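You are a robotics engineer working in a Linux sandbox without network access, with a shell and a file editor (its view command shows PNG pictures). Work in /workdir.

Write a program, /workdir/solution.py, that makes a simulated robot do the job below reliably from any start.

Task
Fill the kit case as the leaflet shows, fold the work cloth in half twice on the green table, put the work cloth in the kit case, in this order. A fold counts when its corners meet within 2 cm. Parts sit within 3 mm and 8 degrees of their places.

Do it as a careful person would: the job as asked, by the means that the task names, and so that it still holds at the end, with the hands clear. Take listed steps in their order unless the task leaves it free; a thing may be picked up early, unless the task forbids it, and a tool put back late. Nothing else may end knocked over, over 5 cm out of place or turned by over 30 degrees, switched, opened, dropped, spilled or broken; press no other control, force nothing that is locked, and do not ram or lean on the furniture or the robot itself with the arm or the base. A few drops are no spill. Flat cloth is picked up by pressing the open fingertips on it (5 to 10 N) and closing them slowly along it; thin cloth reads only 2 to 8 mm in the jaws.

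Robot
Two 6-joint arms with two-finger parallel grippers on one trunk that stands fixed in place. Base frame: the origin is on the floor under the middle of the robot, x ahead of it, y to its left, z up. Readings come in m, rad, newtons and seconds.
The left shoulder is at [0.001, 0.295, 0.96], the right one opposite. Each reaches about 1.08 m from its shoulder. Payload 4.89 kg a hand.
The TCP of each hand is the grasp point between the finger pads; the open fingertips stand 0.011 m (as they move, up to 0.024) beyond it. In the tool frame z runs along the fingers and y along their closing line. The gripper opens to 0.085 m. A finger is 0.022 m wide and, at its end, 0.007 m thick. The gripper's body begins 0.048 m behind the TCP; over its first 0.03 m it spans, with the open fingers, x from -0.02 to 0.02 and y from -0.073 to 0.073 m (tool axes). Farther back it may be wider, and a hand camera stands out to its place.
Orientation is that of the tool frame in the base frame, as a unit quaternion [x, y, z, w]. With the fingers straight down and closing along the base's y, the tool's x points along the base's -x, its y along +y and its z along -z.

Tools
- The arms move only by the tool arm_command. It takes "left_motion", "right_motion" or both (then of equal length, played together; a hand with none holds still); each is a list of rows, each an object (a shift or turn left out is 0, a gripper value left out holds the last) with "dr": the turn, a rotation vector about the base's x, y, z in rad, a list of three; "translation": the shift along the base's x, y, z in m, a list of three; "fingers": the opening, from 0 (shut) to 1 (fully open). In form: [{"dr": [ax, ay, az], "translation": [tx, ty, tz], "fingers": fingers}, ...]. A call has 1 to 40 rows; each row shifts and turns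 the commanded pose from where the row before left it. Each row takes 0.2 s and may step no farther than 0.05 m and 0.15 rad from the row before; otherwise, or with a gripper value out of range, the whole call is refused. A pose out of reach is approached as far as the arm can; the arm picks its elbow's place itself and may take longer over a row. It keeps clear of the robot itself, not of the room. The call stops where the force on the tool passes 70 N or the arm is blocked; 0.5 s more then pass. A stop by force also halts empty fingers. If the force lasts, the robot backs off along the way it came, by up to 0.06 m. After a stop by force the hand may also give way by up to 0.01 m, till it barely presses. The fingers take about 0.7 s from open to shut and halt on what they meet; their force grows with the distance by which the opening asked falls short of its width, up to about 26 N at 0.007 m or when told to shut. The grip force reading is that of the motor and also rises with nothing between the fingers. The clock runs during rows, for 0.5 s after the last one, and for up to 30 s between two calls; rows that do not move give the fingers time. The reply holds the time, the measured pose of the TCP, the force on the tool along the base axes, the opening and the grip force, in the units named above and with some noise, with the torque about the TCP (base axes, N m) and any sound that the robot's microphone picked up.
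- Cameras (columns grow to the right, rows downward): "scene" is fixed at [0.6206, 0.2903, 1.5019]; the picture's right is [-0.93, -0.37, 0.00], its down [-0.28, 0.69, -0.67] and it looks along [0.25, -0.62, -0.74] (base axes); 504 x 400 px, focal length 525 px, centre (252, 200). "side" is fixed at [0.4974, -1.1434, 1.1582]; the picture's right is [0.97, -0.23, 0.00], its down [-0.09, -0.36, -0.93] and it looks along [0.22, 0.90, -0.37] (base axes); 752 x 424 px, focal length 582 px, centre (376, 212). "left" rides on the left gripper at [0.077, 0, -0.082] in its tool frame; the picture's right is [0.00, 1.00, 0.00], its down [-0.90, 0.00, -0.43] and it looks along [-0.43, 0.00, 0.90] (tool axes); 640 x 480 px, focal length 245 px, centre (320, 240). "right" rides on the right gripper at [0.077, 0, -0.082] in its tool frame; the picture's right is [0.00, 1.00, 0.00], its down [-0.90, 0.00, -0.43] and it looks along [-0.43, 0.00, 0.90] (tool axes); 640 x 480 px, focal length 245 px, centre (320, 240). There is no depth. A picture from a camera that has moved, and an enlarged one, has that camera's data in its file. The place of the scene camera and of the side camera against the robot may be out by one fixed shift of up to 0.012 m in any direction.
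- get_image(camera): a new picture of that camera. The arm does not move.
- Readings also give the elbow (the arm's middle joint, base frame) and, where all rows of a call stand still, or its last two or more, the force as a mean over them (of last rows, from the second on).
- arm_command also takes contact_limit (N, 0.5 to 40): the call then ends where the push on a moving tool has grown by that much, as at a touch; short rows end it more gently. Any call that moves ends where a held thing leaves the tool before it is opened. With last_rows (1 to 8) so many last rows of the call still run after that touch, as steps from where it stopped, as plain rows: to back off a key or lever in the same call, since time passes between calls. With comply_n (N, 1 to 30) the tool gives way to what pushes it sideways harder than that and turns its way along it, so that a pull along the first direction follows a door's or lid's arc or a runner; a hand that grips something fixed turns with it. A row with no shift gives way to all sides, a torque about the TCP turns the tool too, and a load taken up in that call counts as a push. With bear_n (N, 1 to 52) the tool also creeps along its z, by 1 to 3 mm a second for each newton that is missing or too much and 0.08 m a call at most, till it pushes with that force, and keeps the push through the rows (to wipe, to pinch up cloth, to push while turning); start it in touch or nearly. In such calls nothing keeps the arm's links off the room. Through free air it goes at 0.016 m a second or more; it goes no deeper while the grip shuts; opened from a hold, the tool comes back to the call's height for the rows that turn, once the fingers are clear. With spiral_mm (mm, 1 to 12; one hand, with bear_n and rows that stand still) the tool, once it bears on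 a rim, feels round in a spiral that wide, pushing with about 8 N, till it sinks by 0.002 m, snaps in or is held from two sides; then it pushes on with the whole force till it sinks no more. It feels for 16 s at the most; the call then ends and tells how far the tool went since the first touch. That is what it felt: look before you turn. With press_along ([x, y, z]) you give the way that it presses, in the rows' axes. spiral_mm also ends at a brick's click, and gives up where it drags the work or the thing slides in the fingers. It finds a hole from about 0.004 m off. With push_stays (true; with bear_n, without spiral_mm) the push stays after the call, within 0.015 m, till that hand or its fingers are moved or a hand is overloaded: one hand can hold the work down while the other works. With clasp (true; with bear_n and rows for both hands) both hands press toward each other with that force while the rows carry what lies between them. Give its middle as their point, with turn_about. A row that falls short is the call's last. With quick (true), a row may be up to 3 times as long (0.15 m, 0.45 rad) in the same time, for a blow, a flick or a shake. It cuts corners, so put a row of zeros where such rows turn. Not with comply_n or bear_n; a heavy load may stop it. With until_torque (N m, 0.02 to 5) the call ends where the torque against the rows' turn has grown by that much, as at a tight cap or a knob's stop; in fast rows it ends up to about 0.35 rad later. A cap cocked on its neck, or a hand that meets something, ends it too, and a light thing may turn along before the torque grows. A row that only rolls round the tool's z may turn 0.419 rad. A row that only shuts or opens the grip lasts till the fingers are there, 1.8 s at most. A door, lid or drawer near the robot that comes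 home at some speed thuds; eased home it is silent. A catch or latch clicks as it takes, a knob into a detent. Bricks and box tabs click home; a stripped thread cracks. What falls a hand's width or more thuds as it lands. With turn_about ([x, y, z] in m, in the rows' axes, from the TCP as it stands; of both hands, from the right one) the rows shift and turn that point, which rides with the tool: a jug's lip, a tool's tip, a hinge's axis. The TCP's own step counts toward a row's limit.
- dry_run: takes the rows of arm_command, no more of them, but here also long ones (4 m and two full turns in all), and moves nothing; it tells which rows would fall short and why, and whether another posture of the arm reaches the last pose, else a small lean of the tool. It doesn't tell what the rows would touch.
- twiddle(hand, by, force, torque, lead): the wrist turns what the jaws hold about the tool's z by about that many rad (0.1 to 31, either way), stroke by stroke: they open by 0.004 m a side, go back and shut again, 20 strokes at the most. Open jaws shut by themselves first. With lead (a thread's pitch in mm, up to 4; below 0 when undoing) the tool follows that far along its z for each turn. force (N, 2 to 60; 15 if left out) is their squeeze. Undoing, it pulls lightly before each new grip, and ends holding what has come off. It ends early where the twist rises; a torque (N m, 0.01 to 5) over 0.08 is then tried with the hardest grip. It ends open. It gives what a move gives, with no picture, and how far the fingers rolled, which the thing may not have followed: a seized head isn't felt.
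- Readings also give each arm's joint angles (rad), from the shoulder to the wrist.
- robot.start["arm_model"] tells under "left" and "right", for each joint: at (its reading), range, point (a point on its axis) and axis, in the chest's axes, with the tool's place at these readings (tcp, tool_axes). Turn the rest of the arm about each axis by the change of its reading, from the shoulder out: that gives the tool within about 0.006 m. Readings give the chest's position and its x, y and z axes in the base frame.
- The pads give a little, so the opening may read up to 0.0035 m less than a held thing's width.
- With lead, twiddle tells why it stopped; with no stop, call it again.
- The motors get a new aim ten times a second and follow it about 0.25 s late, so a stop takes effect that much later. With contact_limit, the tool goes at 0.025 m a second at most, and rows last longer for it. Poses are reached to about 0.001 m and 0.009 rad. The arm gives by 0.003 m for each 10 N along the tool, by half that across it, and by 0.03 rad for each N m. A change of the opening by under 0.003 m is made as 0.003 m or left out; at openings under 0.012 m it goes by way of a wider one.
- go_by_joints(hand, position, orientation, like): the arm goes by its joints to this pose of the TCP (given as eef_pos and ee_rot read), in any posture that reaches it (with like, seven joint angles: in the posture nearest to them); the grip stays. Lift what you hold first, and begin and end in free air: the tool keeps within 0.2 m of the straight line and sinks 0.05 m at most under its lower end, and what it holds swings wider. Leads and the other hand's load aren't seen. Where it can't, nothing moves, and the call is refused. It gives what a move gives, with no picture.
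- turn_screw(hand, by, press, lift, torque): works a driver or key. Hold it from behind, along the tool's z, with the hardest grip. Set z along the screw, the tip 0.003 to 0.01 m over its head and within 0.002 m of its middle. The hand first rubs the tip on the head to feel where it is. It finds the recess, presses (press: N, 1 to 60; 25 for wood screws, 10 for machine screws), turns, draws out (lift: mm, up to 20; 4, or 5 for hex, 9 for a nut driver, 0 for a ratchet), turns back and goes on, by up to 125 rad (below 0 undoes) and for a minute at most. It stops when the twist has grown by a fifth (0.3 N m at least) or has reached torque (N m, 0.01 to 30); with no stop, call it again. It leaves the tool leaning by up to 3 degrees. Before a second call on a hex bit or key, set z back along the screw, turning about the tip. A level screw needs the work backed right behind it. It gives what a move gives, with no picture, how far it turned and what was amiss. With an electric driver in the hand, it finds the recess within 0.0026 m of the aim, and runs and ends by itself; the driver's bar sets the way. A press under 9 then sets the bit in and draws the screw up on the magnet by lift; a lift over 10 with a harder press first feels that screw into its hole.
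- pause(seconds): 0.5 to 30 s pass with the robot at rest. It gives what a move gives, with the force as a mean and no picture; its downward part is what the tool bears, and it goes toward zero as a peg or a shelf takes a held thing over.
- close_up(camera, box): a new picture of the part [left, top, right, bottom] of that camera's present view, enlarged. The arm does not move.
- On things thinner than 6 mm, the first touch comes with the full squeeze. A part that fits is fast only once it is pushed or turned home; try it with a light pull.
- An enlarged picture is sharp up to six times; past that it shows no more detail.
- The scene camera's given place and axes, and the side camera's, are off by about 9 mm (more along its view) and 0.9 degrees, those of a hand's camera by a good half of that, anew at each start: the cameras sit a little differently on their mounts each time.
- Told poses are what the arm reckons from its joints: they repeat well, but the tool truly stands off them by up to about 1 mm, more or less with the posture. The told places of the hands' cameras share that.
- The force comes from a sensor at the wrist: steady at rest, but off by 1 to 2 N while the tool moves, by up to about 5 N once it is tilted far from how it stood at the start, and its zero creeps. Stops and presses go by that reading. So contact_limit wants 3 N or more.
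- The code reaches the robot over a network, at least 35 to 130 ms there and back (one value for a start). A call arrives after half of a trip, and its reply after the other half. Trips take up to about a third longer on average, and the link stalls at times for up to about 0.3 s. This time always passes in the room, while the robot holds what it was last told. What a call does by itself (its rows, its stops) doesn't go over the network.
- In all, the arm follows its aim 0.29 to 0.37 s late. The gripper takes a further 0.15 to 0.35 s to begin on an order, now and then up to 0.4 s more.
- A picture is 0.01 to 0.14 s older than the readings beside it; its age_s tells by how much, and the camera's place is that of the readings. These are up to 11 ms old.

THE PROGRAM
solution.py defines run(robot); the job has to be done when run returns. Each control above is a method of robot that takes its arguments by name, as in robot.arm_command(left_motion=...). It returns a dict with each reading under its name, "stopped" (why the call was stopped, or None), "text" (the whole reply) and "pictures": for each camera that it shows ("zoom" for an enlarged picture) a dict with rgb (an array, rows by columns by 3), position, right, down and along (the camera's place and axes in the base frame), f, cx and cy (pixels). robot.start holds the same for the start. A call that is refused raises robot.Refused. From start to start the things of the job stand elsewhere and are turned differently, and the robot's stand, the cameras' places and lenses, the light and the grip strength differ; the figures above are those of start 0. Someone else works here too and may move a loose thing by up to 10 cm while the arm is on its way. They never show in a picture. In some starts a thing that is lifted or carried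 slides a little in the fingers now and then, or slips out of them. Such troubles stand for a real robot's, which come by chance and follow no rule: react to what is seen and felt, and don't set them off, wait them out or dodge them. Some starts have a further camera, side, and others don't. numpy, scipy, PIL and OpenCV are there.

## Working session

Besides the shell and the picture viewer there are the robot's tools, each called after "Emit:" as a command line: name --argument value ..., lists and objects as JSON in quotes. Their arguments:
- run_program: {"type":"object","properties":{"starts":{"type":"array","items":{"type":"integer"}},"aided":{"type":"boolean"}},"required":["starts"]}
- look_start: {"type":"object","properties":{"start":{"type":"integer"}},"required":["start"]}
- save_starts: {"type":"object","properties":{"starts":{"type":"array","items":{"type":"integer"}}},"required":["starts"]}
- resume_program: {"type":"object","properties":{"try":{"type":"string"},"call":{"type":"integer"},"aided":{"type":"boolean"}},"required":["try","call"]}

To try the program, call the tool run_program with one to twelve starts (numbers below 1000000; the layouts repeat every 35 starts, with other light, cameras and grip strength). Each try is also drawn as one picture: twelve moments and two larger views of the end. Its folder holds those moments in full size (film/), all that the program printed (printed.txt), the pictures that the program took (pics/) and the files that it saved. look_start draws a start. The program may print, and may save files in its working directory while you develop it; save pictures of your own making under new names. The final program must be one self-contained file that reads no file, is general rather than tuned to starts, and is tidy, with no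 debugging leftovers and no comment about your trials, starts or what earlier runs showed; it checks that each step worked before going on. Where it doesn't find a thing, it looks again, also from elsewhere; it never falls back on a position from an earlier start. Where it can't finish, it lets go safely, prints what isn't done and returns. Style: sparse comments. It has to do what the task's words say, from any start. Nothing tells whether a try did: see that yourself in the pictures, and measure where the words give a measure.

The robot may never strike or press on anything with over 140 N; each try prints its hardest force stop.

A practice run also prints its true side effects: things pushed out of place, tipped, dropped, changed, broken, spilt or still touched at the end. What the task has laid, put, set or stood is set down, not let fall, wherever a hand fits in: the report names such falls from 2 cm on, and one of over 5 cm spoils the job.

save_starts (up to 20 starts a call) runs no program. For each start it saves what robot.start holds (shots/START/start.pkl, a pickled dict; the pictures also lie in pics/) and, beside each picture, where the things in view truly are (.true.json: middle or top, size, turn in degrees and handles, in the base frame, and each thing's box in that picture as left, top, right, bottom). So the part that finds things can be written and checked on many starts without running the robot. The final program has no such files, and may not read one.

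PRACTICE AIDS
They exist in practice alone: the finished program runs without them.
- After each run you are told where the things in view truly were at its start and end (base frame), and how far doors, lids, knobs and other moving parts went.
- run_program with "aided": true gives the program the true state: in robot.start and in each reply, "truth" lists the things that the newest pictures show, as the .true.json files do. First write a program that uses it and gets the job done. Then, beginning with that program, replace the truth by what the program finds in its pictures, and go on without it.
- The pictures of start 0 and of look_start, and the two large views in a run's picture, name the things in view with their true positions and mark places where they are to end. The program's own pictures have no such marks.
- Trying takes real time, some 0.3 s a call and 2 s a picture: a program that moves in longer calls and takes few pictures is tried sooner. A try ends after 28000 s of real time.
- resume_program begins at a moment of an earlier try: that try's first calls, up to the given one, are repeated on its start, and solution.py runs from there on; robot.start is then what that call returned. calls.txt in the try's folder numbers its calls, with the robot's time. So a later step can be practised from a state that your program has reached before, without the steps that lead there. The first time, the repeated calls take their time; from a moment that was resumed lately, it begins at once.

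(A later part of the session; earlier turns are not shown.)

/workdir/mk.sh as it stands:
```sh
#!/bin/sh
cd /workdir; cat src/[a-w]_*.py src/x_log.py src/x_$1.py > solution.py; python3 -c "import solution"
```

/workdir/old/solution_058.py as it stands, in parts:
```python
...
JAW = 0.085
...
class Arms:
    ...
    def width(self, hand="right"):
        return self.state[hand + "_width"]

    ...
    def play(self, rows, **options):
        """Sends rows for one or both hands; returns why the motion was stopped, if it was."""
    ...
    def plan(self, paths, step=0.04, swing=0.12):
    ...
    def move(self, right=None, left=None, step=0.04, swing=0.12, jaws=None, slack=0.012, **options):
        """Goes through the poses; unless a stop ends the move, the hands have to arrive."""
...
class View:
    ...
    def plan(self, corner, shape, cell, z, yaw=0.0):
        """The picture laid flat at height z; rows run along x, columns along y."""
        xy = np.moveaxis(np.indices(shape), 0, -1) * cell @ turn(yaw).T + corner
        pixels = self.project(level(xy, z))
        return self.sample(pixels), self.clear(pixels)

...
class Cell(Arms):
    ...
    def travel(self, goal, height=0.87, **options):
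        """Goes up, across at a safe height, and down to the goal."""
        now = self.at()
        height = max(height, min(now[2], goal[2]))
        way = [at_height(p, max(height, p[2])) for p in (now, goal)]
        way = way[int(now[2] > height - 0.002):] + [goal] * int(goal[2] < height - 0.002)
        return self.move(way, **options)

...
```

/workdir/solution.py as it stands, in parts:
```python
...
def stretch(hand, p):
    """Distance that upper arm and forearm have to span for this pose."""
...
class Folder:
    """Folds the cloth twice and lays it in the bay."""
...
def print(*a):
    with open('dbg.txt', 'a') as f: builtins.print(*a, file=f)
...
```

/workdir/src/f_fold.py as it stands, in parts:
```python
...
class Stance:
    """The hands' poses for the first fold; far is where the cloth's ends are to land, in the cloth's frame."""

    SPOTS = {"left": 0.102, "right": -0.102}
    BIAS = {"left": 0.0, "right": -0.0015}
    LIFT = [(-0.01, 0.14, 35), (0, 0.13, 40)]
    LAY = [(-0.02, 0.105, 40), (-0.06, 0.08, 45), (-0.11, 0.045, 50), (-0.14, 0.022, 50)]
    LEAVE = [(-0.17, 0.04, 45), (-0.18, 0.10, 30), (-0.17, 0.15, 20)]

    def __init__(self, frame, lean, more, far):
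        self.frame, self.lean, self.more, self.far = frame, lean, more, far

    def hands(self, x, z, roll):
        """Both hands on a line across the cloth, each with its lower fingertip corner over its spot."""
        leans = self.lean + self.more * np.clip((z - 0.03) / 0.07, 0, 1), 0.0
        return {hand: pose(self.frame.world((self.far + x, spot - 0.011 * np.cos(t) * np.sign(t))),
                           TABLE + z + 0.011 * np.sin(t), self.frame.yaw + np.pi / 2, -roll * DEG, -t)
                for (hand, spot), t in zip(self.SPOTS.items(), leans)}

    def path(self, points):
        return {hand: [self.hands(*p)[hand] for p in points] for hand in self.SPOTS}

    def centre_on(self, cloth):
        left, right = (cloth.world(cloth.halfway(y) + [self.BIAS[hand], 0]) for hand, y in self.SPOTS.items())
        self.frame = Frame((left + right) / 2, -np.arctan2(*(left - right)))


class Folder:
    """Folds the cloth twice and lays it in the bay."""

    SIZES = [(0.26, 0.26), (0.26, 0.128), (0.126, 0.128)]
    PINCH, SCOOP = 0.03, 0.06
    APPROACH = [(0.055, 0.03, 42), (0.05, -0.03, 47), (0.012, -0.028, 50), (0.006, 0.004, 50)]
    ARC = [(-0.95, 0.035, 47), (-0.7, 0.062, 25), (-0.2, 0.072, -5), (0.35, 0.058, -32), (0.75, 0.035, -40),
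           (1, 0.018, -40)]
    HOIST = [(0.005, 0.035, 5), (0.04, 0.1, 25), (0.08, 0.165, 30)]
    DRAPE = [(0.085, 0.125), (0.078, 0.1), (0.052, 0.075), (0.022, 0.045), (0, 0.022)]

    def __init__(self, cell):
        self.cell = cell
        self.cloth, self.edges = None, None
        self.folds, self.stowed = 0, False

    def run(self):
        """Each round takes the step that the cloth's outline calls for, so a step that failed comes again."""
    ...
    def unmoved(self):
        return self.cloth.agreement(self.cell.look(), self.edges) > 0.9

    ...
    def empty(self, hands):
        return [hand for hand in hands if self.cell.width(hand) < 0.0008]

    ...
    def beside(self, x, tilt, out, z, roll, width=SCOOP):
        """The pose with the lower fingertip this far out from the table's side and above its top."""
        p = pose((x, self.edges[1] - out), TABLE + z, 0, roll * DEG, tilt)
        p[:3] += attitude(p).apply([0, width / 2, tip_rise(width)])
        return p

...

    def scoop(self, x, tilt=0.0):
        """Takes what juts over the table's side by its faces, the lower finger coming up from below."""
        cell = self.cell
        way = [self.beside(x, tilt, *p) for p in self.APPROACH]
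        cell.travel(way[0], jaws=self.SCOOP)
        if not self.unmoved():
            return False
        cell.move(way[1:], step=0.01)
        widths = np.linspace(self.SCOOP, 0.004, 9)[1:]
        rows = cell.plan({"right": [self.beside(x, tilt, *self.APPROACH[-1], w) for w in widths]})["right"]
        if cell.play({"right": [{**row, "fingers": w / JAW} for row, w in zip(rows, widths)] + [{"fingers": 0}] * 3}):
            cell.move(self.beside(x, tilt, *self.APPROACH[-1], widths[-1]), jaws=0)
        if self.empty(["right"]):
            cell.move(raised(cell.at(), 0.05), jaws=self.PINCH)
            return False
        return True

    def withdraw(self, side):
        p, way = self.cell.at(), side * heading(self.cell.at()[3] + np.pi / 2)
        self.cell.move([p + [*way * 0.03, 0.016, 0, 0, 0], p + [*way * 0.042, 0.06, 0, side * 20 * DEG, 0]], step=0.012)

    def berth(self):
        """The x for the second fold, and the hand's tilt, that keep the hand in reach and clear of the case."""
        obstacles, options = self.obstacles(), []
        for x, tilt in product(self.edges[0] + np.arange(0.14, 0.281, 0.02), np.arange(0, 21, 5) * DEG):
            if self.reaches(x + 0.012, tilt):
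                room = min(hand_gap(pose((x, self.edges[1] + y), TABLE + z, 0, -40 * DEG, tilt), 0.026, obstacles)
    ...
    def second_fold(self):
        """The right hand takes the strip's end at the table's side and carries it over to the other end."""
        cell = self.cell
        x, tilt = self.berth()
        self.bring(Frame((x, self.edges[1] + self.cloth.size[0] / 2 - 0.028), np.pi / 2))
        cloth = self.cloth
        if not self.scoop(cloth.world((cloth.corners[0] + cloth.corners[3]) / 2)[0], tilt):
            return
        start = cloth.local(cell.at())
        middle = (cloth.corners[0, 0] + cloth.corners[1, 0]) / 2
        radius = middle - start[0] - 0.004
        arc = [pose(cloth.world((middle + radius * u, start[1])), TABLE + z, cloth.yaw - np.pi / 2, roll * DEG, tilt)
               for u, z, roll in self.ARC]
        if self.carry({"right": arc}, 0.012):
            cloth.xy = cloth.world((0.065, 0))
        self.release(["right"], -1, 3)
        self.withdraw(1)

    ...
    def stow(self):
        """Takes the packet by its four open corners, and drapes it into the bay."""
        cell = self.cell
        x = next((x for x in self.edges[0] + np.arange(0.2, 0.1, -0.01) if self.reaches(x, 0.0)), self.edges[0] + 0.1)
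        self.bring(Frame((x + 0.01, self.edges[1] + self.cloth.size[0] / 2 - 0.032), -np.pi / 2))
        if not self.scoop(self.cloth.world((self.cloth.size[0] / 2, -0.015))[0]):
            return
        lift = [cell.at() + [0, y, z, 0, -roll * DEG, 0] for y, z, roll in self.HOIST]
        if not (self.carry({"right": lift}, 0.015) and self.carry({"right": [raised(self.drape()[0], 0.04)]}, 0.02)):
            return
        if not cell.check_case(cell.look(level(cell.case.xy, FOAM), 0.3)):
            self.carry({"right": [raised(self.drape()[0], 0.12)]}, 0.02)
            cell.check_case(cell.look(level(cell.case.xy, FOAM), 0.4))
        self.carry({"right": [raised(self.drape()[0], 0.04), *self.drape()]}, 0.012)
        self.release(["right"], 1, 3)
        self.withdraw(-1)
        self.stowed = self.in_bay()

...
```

```bash
cd /workdir && for r in 054 055 059 063; do for f in runs/${r}_*/dbg.txt; do echo -n "${f:5:12} "; grep -h "stance\|NOTE hands\|RES fold1" $f | tr '\n' ' ' | sed -e 's/edges.*NOTE//' -e 's/mid.*//' ; echo; done; done | cut -c1-170; cat src/a_core.py
```

```text
054_start48/    stance [ 0.705 -0.411] 0 lean 25 0 0.055  hands [[5.1, 92.8], [1.4, -102.6]] bias 2.5 0.102 RES fold1 L [-5. -1.] R [ 1. -1.] 
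054_start50/    stance [ 0.705 -0.42 ] 0 lean 25 0 0.055  hands [[6.2, 93.0], [2.8, -101.6]] bias 2.5 0.102 RES fold1 L [-4. -1.] R [0. 0.] 
054_start51/    stance [ 0.693 -0.451] 0 lean 30 0 0.065  hands [[3.0, 89.6], [-1.6, -104.7]] bias 2.5 0.102 RES fold1 L [-7.  1.] R [1. 1.] 
054_start52/    stance [ 0.704 -0.445] 1 lean 30 0 0.055  hands [[4.0, 92.4], [0.6, -102.0]] bias 2.5 0.102 RES fold1 L [-2. -1.] R [ 1. -1.] 
054_start54/    stance [ 0.603 -0.53 ] -3 lean 35 0 0.107 edges [ 0.57  -0.747] 
054_start56/    stance [ 0.703 -0.421] 0 lean 25 0 0.055  hands [[4.4, 90.4], [1.3, -103.5]] bias 2.5 0.102 RES fold1 L [-4. -1.] R [0. 1.] 
054_start57/    stance [ 0.708 -0.426] 2 lean 25 0 0.055  hands [[5.3, 91.1], [2.0, -103.6]] bias 2.5 0.102 RES fold1 L [-5. -1.] R [ 2. -1.] 
054_start58/    stance [ 0.706 -0.43 ] 2 lean 25 0 0.055  hands [[2.8, 89.9], [-0.8, -104.0]] bias 2.5 0.102 RES fold1 L [-8.  0.] R [0. 1.] 
054_start59/    stance [ 0.701 -0.439] -2 lean 30 0 0.055  hands [[4.7, 91.6], [2.7, -103.3]] bias 2.5 0.102 RES fold1 L [-4. -0.] R [1. 1.] 
054_start60/    stance [ 0.701 -0.423] 0 lean 25 0 0.055  hands [[2.6, 91.3], [-1.3, -102.8]] bias 2.5 0.102 RES fold1 L [-5.  0.] R [ 2. -0.] 
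054_start61/    stance [ 0.705 -0.43 ] 1 lean 25 0 0.055  hands [[4.0, 91.7], [-1.4, -101.7]] bias 2.5 0.102 RES fold1 L [-8.  1.] R [2. 2.] 
054_start62/    stance [ 0.705 -0.446] 2 lean 30 0 0.055  hands [[4.3, 91.2], [0.1, -103.1]] bias 2.5 0.102 RES fold1 L [-6. -1.] R [0. 0.] 
055_start63/    stance [ 0.685 -0.444] 0 lean 25 0 0.055  hands [[5.3, 90.8], [1.5, -103.4]] bias 2.5 0.102 RES fold1 L [-8.  0.] R [1. 2.] 
055_start64/    stance [ 0.601 -0.532] -3 lean 35 0 0.107  hands [[3.8, 91.6], [1.4, -104.1]] bias 2.5 0.102 RES fold1 L [-8. -0.] R [0. 0.] 
055_start66/    stance [ 0.661 -0.477] 0 lean 30 0 0.055  hands [[3.4, 91.3], [0.2, -102.8]] bias 2.5 0.102 RES fold1 L [-4. -1.] R [ 2. -0.] 
055_start67/    stance [ 0.701 -0.419] 0 lean 25 0 0.055  hands [[3.2, 91.1], [0.4, -103.4]] bias 2.5 0.102 RES fold1 L [-6.  1.] R [2. 1.] 
055_start69/    stance [ 0.653 -0.505] 0 lean 35 10 0.105  hands [[2.7, 91.7], [-1.6, -102.6]] bias 2.5 0.102 RES fold1 L [-8. -1.] R [-0.  1.] 
055_start70/    stance [ 0.626 -0.563] 5 lean 45 10 0.1  hands [[5.1, 92.8], [1.6, -103.8]] bias 2.5 0.102 RES fold1 L [-9. -0.] R [0. 2.] 
055_start71/    stance [ 0.641 -0.513] 0 lean 35 0 0.065  hands [[3.7, 92.3], [-1.9, -102.8]] bias 2.5 0.102 RES fold1 L [-5.  0.] R [ 3. -0.] 
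055_start72/    stance [ 0.713 -0.415] 6 lean 25 0 0.055  hands [[5.7, 91.3], [2.5, -103.4]] bias 2.5 0.102 RES fold1 L [-3. -2.] R [ 1. -1.] 
055_start85/    stance [ 0.703 -0.42 ] 0 lean 25 0 0.055  hands [[3.9, 92.3], [0.2, -102.9]] bias 2.5 0.102 RES fold1 L [-5. -0.] R [2. 0.] 
055_start89/    stance [ 0.603 -0.539] 0 lean 35 0 0.105  hands [[2.9, 92.5], [-0.7, -102.7]] bias 2.5 0.102 RES fold1 L [-5. -1.] R [ 1. -0.] 
059_start200 
059_start201    stance [ 0.707 -0.43 ] 3 lean 25 0 0.055  hands [[2.9, 92.5], [-0.1, -102.3]] bias 2.5 0.102 RES fold1 L [-5. -1.] R [ 1. -0.] 
059_start202    stance [ 0.705 -0.447] 2 lean 30 0 0.055  hands [[4.3, 91.9], [0.2, -101.9]] bias 2.5 0.102 RES fold1 L [-5. -1.] R [ 1. -0.] 
059_start203    stance [ 0.703 -0.443] 0 lean 30 0 0.055  hands [[3.9, 91.6], [0.3, -102.8]] bias 2.5 0.102 RES fold1 L [-4. -1.] R [ 2. -1.] 
059_start204    stance [ 0.599 -0.53 ] -4 lean 35 0 0.107  hands [[3.9, 92.7], [-1.4, -103.0]] bias 2.5 0.102 RES fold1 L [2. 5.] R [  8. -22.] 
059_start205    stance [ 0.641 -0.514] 0 lean 35 0 0.065  hands [[3.9, 91.8], [-2.2, -103.6]] bias 2.5 0.102 RES fold1 L [-2.  0.] R [ 3. -0.] 
059_start206    stance [ 0.665 -0.479] 0 lean 30 0 0.055  hands [[5.4, 91.5], [0.9, -103.2]] bias 2.5 0.102 RES fold1 L [-7.  1.] R [1. 1.] 
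059_start207    stance [ 0.703 -0.42 ] 0 lean 25 0 0.055  hands [[4.4, 89.8], [-0.3, -104.0]] bias 2.5 0.102 RES fold1 L [-5. -1.] R [-2. -1.] 
059_start208    stance [ 0.689 -0.456] 0 lean 30 0 0.065  hands [[2.0, 92.2], [-3.2, -103.1]] bias 2.5 0.102 RES fold1 L [-4.  1.] R [3. 1.] 
059_start209    stance [ 0.651 -0.503] 0 lean 35 0 0.105  hands [[2.1, 91.7], [-1.1, -103.3]] bias 2.5 0.102 RES fold1 L [-6.  0.] R [ 1. -0.] 
059_start210    stance [ 0.61  -0.557] 5 lean 40 0 0.1  hands [[2.0, 92.3], [-1.9, -103.2]] bias 2.5 0.102 RES fold1 L [-4. -1.] R [ 3. -0.] 
059_start211    stance [ 0.643 -0.511] 0 lean 35 0 0.065  hands [[3.3, 92.2], [0.5, -102.7]] bias 2.5 0.102 RES fold1 L [-5. -1.] R [ 2. -1.] 
063_start200    stance [ 0.703 -0.42 ] 0 lean 25 0 0.055  hands [[2.3, 90.3], [1.8, -104.6]] bias 0.0 0.102 RES fold1 L [-6.  0.] R [3. 1.] 
063_start215    stance [ 0.679 -0.448] -5 lean 30 0 0.055  hands [[2.8, 91.9], [1.7, -102.4]] bias 0.0 0.102 RES fold1 L [-5. -0.] R [0. 0.] 
063_start216    stance [ 0.683 -0.458] 0 lean 30 0 0.055  hands [[3.1, 92.7], [0.4, -101.6]] bias 0.0 0.102 RES fold1 L [-8. -0.] R [1. 0.] 
063_start217    stance [ 0.663 -0.48 ] 0 lean 30 0 0.055  hands [[0.5, 91.7], [-0.9, -103.2]] bias 0.0 0.102 RES fold1 L [-6. -0.] R [3. 0.] 
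063_start218    stance [ 0.703 -0.416] 0 lean 25 0 0.055  hands [[1.9, 91.3], [-1.2, -102.5]] bias 0.0 0.102 RES fold1 L [-7.  1.] R [2. 1.] 
063_start219    stance [ 0.703 -0.446] 0 lean 30 0 0.055  hands [[2.8, 91.0], [0.5, -103.4]] bias 0.0 0.102 RES fold1 L [-5. -1.] R [ 2. -0.] 
063_start220    stance [ 0.698 -0.419] -4 lean 25 0 0.055  hands [[3.6, 92.4], [0.5, -101.8]] bias 0.0 0.102 RES fold1 L [-6. -0.] R [1. 0.] 
063_start221    stance [ 0.705 -0.422] 0 lean 25 0 0.055  hands [[3.8, 90.4], [2.5, -103.1]] bias 0.0 0.102 RES fold1 L [-11.  -0.] R [-1.  1.] 
063_start222    stance [ 0.703 -0.426] 0 lean 25 0 0.055  hands [[3.1, 90.5], [-0.4, -104.0]] bias 0.0 0.102 RES fold1 L [-9. -0.] R [2. 1.] 
063_start223    stance [ 0.705 -0.421] 0 lean 25 0 0.055  hands [[3.5, 89.4], [0.9, -104.6]] bias 0.0 0.102 RES fold1 L [-8. -0.] R [1. 1.] 
063_start224    stance [ 0.693 -0.451] 0 lean 30 0 0.065  hands [[1.1, 92.4], [1.3, -101.6]] bias 0.0 0.102 RES fold1 L [-6. -0.] R [1. 0.] 
063_start229    stance [ 0.603 -0.53 ] -3 lean 35 0 0.107  hands [[3.2, 91.4], [2.3, -103.3]] bias 0.0 0.102 RES fold1 L [-6.  1.] R [2. 1.] 
"""Fill the bracelet kit case, fold the work cloth twice and lay it in the case."""
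from contextlib import suppress
from itertools import product

import cv2
import numpy as np
from scipy import ndimage
from scipy.optimize import least_squares
from scipy.spatial import cKDTree
from scipy.spatial.transform import Rotation

DEG = np.pi / 180
DOWN = Rotation.from_quat([0, 1, 0, 0])
UP = np.array([0.0, 0.0, 1.0])
TIP = 0.024
JAW = 0.085
CAMERA = np.array([0.077, 0.0, -0.082])
TABLE, TRAY, FLOOR, FOAM, RIM = 0.740, 0.744, 0.746, 0.760, 0.770
SLIDE = np.eye(6)[[0, 1, 5]]
TABLE_COLOUR = np.array([173, 195, 178])
TABLE_GREEN = np.array([-0.117, -0.089, 0.05, 0.045])
TRAY_COLOUR = np.array([0.0, 0.0, 0.05, 0.05])
FOAM_COLOUR = np.array([-0.03, 0.07, 0.08, 0.08])
WOOD_COLOUR = np.array([0.2, -0.37, 0.15, 0.07])
WAX_GLARE = np.array([0.05, -0.52, 0.13, 0.05])
CLOTH_COLOUR = np.array([0.52, -0.43, 0.18, 0.085])


class Trouble(Exception):
    """A step did not work."""


def unit(v):
    return np.asarray(v, float) / np.linalg.norm(v)


def wrap(angle, period=2 * np.pi):
    return (angle + period / 2) % period - period / 2


def turn(angle):
    c, s = np.cos(angle), np.sin(angle)
    return np.array([[c, -s], [s, c]])


def heading(angle):
    return np.array([np.cos(angle), np.sin(angle)])


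def about_z(angle):
    return Rotation.from_rotvec(UP * angle)


def yaw_of(rot):
    ahead = rot.apply([1, 0, 0])
    return np.arctan2(ahead[1], ahead[0])


def tip_rise(width):
    """How far the fingertips draw back from their shut place at this opening."""
    return 0.013 * (width / JAW) ** 2


def pose(xy, z, yaw=0.0, roll=0.0, tilt=0.0):
    """Place of the shut fingertips; tilt is about the closing line, roll is across it."""
    return np.array([xy[0], xy[1], z, yaw, roll, tilt], float)


def attitude(p):
    return Rotation.from_euler("ZXY", [p[3], p[4], -p[5]]) * DOWN


def raised(p, dz):
    return p + [0, 0, dz, 0, 0, 0]


def at_height(p, z):
    return raised(p, z - p[2])


def stretch(hand, p):
    """Distance that upper arm and forearm have to span for this pose."""
    side = 1 if hand == "left" else -1
    z = attitude(p).apply(UP)
    d = p[:3] - 0.266 * z - [0.06, 0.42 * side, 0.96]
    azimuth = np.arctan2(d[1], d[0]) + side * np.arcsin(0.134 / np.hypot(d[0], d[1]))
    normal = np.array([-np.sin(azimuth), np.cos(azimuth), 0])
    d = d - 0.1 * unit(np.cross(z, normal))
    return np.linalg.norm(d - normal * (d @ normal))


class Arms:
    """Moves both arms through poses and keeps the newest readings."""

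    def __init__(self, robot):
        self.robot = robot
        self.state = robot.start

    def frame(self, hand="right"):
        return np.array(self.state[hand + "_eef_pos"]), Rotation.from_quat(self.state[hand + "_ee_rot"])

    def at(self, hand="right"):
        tcp, rot = self.frame(hand)
        yaw, roll, pitch = (rot * DOWN.inv()).as_euler("ZXY")
        return np.array([*(tcp + rot.apply(UP * TIP)), yaw, roll, -pitch])

    def width(self, hand="right"):
        return self.state[hand + "_width"]

    def force(self, hand="right"):
        return np.array(self.state[hand + "_contact_force"])

    def play(self, rows, **options):
        """Sends rows for one or both hands; returns why the motion was stopped, if it was."""
        for i in range(0, len(next(iter(rows.values()))), 40):
            motion = {hand + "_motion": r[i:i + 40] for hand, r in rows.items()}
            try:
                self.state = self.robot.arm_command(**motion, **options)
            except self.robot.Refused as refusal:
                raise Trouble(f"a move was refused ({refusal})") from refusal
            if self.state["stopped"]:
                return self.state["stopped"]
        return None

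    def plan(self, paths, step=0.04, swing=0.12):
        now = {hand: self.at(hand) for hand in paths}
        rows = {hand: [] for hand in paths}
        for goals in zip(*paths.values()):
            spans = [goal - now[hand] for hand, goal in zip(paths, goals)]
            count = int(np.ceil(max(max(np.linalg.norm(s[:3]) / step, np.abs(s[3:]).sum() / swing) for s in spans)))
            count = max(count, 1)
            for hand, goal in zip(paths, goals):
                way = np.linspace(now[hand], goal, count + 1)
                rots = [attitude(p) for p in way]
                tcps = [p[:3] - r.apply(UP * TIP) for p, r in zip(way, rots)]
                rows[hand] += [{"translation": (tcps[i + 1] - tcps[i]).tolist(),
                                "dr": (rots[i + 1] * rots[i].inv()).as_rotvec().tolist()} for i in range(count)]
                now[hand] = goal
        return rows

    def move(self, right=None, left=None, step=0.04, swing=0.12, jaws=None, slack=0.012, **options):
        """Goes through the poses; unless a stop ends the move, the hands have to arrive."""
        paths = {hand: np.atleast_2d(p) for hand, p in (("right", right), ("left", left)) if p is not None}
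        rows = self.plan(paths, step, swing)
        if jaws is not None:
            for r in rows.values():
                r[0]["fingers"] = min(1.0, jaws / JAW)
        stop = self.play(rows, **options)
        if stop:
            return stop
        for hand, path in paths.items():
            if self.miss(hand, path[-1]) > slack:
                self.play(self.plan({hand: path[-1:]}, step, swing), **options)
            if self.miss(hand, path[-1]) > slack:
                raise Trouble(f"the {hand} arm did not reach {np.round(path[-1][:3], 3)}")
        return None

    def miss(self, hand, goal):
        error = self.at(hand) - goal
        return max(np.linalg.norm(error[:3]), 0.15 * np.abs(error[3:]).max())

    def rest(self, rows=2):
        return self.play({"right": [{"translation": [0, 0, 0]}] * rows})

    def grip(self, widths, hands=("right",), **options):
        rows = [{"fingers": float(np.clip(w / JAW, 0, 1))} for w in widths]
        return self.play({hand: rows for hand in hands}, **options)

    def give_up(self):
        """Sets down whatever the hands hold and lifts them clear."""
        for hand in ("right", "left"):
            if self.state[hand + "_finger_force"] > 5:
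                self.play(self.plan({hand: [at_height(self.at(hand), TABLE)]}, 0.01), contact_limit=4)
            self.grip([self.width(hand) + 0.015], [hand])
            self.play(self.plan({hand: [at_height(self.at(hand), max(0.95, self.at(hand)[2]))]}))
```

```bash
cd /workdir && python3 - <<'EOF'
p='src/f_fold.py'; s=open(p).read()
s=s.replace('''    BIAS = {"left": 0.0, "right": -0.0015}''','''    BIAS = {"left": -0.003, "right": -0.0015}''')
s=s.replace('''    PINCH, SCOOP = 0.03, 0.06
    APPROACH = [(0.055, 0.03, 42), (0.05, -0.03, 47), (0.012, -0.028, 50), (0.006, 0.004, 50)]''','''    PINCH, SCOOP = 0.03, 0.08
    APPROACH = [(0.06, 0.03, 42), (0.055, -0.042, 47), (0.008, -0.042, 50), (0.006, 0.004, 50)]''')
s=s.replace('''        self.folds, self.stowed = 0, False
''','''        self.folds, self.stowed = 0, False
        self.juts = {1: 0.028, 2: 0.032}
''')
old=s[s.index('    def scoop(self'):s.index('    def withdraw(')]
new='''    def scoop(self, x, tilt=0.0):
        """Takes what juts over the table's side by its faces, the lower finger coming up from below."""
        cell = self.cell

        def set_jaws(widths, last):
            rows = cell.plan({"right": [self.beside(x, tilt, *self.APPROACH[-1], w) for w in widths]})["right"]
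            rows = [{**row, "fingers": w / JAW} for row, w in zip(rows, widths)]
            if cell.play({"right": rows + [{"fingers": last / JAW}] * 3}):
                cell.move(self.beside(x, tilt, *self.APPROACH[-1], widths[-1]), jaws=last)

        way = [self.beside(x, tilt, *p) for p in self.APPROACH]
        cell.travel(way[0], jaws=self.SCOOP)
        if not self.unmoved():
            return False
        cell.move(way[1:], step=0.01)
        set_jaws(np.linspace(self.SCOOP, 0.004, 11)[1:], 0)
        # Too thick a grip means that a drooping layer was turned under; with less overhang it droops less.
        if cell.width() > 0.0015 + 0.0028 * self.folds and self.juts[self.folds] > 0.026:
            self.juts[self.folds] -= 0.004
        elif not self.empty(["right"]):
            return True
        set_jaws(np.linspace(0.004, self.SCOOP, 11)[1:], self.SCOOP)
        cell.move(way[-2::-1], step=0.01)
        return False

'''
s=s.replace(old,new)
s=s.replace("self.cloth.size[0] / 2 - 0.028), np.pi / 2))","self.cloth.size[0] / 2 - self.juts[1]), np.pi / 2))")
s=s.replace("self.cloth.size[0] / 2 - 0.032), -np.pi / 2))","self.cloth.size[0] / 2 - self.juts[2]), -np.pi / 2))")
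open(p,'w').write(s)
EOF
grep -n "BIAS = \|LAY = " old/solution_058.py; cat src/x_cloth.py; ./mk.sh cloth; sed -n '/^class Cloth/,$p' src/c_things.py
```

```text
1081:    BIAS = {"left": 0.0025, "right": -0.002}
1083:    LAY = [(-0.01, 0.105, 40), (-0.06, 0.08, 45), (-0.11, 0.045, 50), (-0.14, 0.022, 50)]
def run(robot):
    global SPY
    SPY = Spy(robot); cell = Cell(SPY); SPY.cell = cell
    try:
        cell.survey()
        for p in cell.parts: p.seated = True; p.pos = level(cell.case.world(p.pocket), FLOOR)
        Folder(cell).run()
    except Trouble as e:
        print('TROUBLE', e); builtins.print('TROUBLE', e)
    finally:
        finale(cell); pickle.dump(dict(log=SPY.log, mount=cell.mount, gain=cell.gain), open('log.pkl', 'wb'))
class Cloth(Frame):
    """The cloth's outline seen from above; the next fold runs along its y, and the last one lies at +y."""

    CORNERS = np.array([[-1, -1], [1, -1], [1, 1], [-1, 1]])

    def __init__(self, points, sure, yaw):
        angle = cv2.minAreaRect(points.astype(np.float32))[2] * DEG
        ways = self.CORNERS @ turn(yaw + wrap(angle - yaw, np.pi / 2)).T
        corners = points[(points @ ways.T).argmax(axis=0)]
        along = self.CORNERS[:, 0] @ corners
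        super().__init__(corners.mean(axis=0), np.arctan2(along[1], along[0]))
        self.outline, self.corners = self.local(points), self.local(corners)
        self.size = (self.CORNERS * self.corners).sum(axis=0) / 2
        self.area = cv2.contourArea(points.astype(np.float32))
        self.sure, self.whole = sure, sure.all()

    def turned(self, angle):
        return Cloth(self.world(self.outline), self.sure, self.yaw + angle)

    def halfway(self, y):
        """The point midway between the two edges, which are wavy, at this y."""
        x = self.outline[np.abs(self.outline[:, 1] - y) < 0.012, 0]
        return np.array([(x[x > 0].mean() + x[x < 0].mean()) / 2, y])

    def agreement(self, view, edges):
        """The share of the outline on the table that has cloth just within it and none just outside."""
        rings = self.world([self.outline[self.sure] * (1 + margin / self.size) for margin in (-0.024, 0.024, 0.024)])
        pixels = view.project(level(rings, TABLE + np.array([[0.004], [0.002], [0.018]])))
        rgb = view.sample(pixels)
        agreeing = (chroma(rgb[0])[:, 0] > 0.1) & (likeness(rgb[1:], CLOTH_COLOUR).min(axis=0) < 0.5)
        shown = np.all(view.clear(pixels) & np.all(rings > edges, axis=-1), axis=0)
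        return np.sum(agreeing & shown) / max(shown.sum(), 1)

    def follow(self, seen):
        """Moves this outline onto what is seen of the cloth now; says whether the two agree."""
        tree, points = cKDTree(self.outline), seen.world(seen.outline[seen.sure][::4])
        starts = [[*self.xy, self.yaw], [*seen.world([(seen.size[0] - self.size[0]) / 2, 0]), seen.yaw]]
        fit = min((least_squares(lambda q: tree.query(Frame(q[:2], q[2]).local(points))[0], start, loss="soft_l1",
                                 f_scale=0.002, x_scale=[1, 1, 8], diff_step=2e-4, max_nfev=40) for start in starts),
                  key=lambda f: f.cost)
        self.xy, self.yaw = fit.x[:2], fit.x[2]
        return np.percentile(fit.fun, 90) < 0.006


def find_cloth(view, near, span, yaw, edges, z):
    cell = 0.001
    count, corner = int(2 * span / cell), np.asarray(near) - span
    flat, seen = view.plan(corner, (count, count), cell, z)
    seen &= np.all(np.moveaxis(np.indices(seen.shape), 0, -1) * cell + corner > edges, axis=-1)
    samples = flat[(likeness(flat, CLOTH_COLOUR) > 0.3) & seen]
    if len(samples) * cell ** 2 < 0.002:
        return None
    colour = np.r_[np.median(chroma(samples), axis=0), CLOTH_COLOUR[2:]]
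    orange = (cv2.GaussianBlur(likeness(flat, colour), (0, 0), 1) > 0.4) & seen
    orange = cv2.morphologyEx(orange.astype(np.uint8), cv2.MORPH_CLOSE, np.ones((5, 5)))
    rings = cv2.findContours(orange, cv2.RETR_EXTERNAL, cv2.CHAIN_APPROX_NONE)[0]
    ring = max(rings, key=cv2.contourArea, default=None)
    if ring is None or cv2.contourArea(ring) * cell ** 2 < 0.004:
        return None
    ring = ring[:, 0, ::-1]
    return Cloth(corner + ring * cell, ndimage.binary_erosion(seen, iterations=3)[tuple(ring.T)], yaw)
```

```bash
cd /workdir && grep -ho "edges \[.*\]" runs/05[4-9]*/dbg.txt runs/063*/dbg.txt | awk '{print $3,$4}' | tr -d ']' | sort -k2 -n | sed -n '1,4p;$p'; cat > t41.py <<'EOF'
import solution as S, numpy as np
f=S.Folder(None)
new=list(S.Folder.APPROACH)
for ey in (-0.6,-0.7,-0.75,-0.78):
    f.edges=np.array([0.568,ey]); out=[]
    for tilt in (0,10,20):
      for ap,w in (([(0.055, 0.03, 42), (0.05, -0.03, 47), (0.012, -0.028, 50), (0.006, 0.004, 50)],0.06),(new,0.08)):
        xs=[x for x in np.arange(0.1,0.3,0.002) if all(S.stretch('right',f.beside(0.568+x,tilt*S.DEG,*p,w))<0.79 for p in ap)]
        out.append(round(max(xs,default=0),3))
    print(ey,out)
EOF
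python3 t41.py
```

```text
0.566 -0.749
0.57 -0.749
0.57 -0.747
0.586 -0.747
0.57 -0.593
-0.6 [np.float64(0.28), np.float64(0.284), np.float64(0.298), np.float64(0.298), np.float64(0.298), np.float64(0.298)]
-0.7 [np.float64(0.216), np.float64(0.22), np.float64(0.272), np.float64(0.276), np.float64(0.298), np.float64(0.298)]
-0.75 [np.float64(0.176), np.float64(0.182), np.float64(0.234), np.float64(0.236), np.float64(0.292), np.float64(0.294)]
-0.78 [np.float64(0.15), np.float64(0.156), np.float64(0.206), np.float64(0.21), np.float64(0.266), np.float64(0.27)]
```

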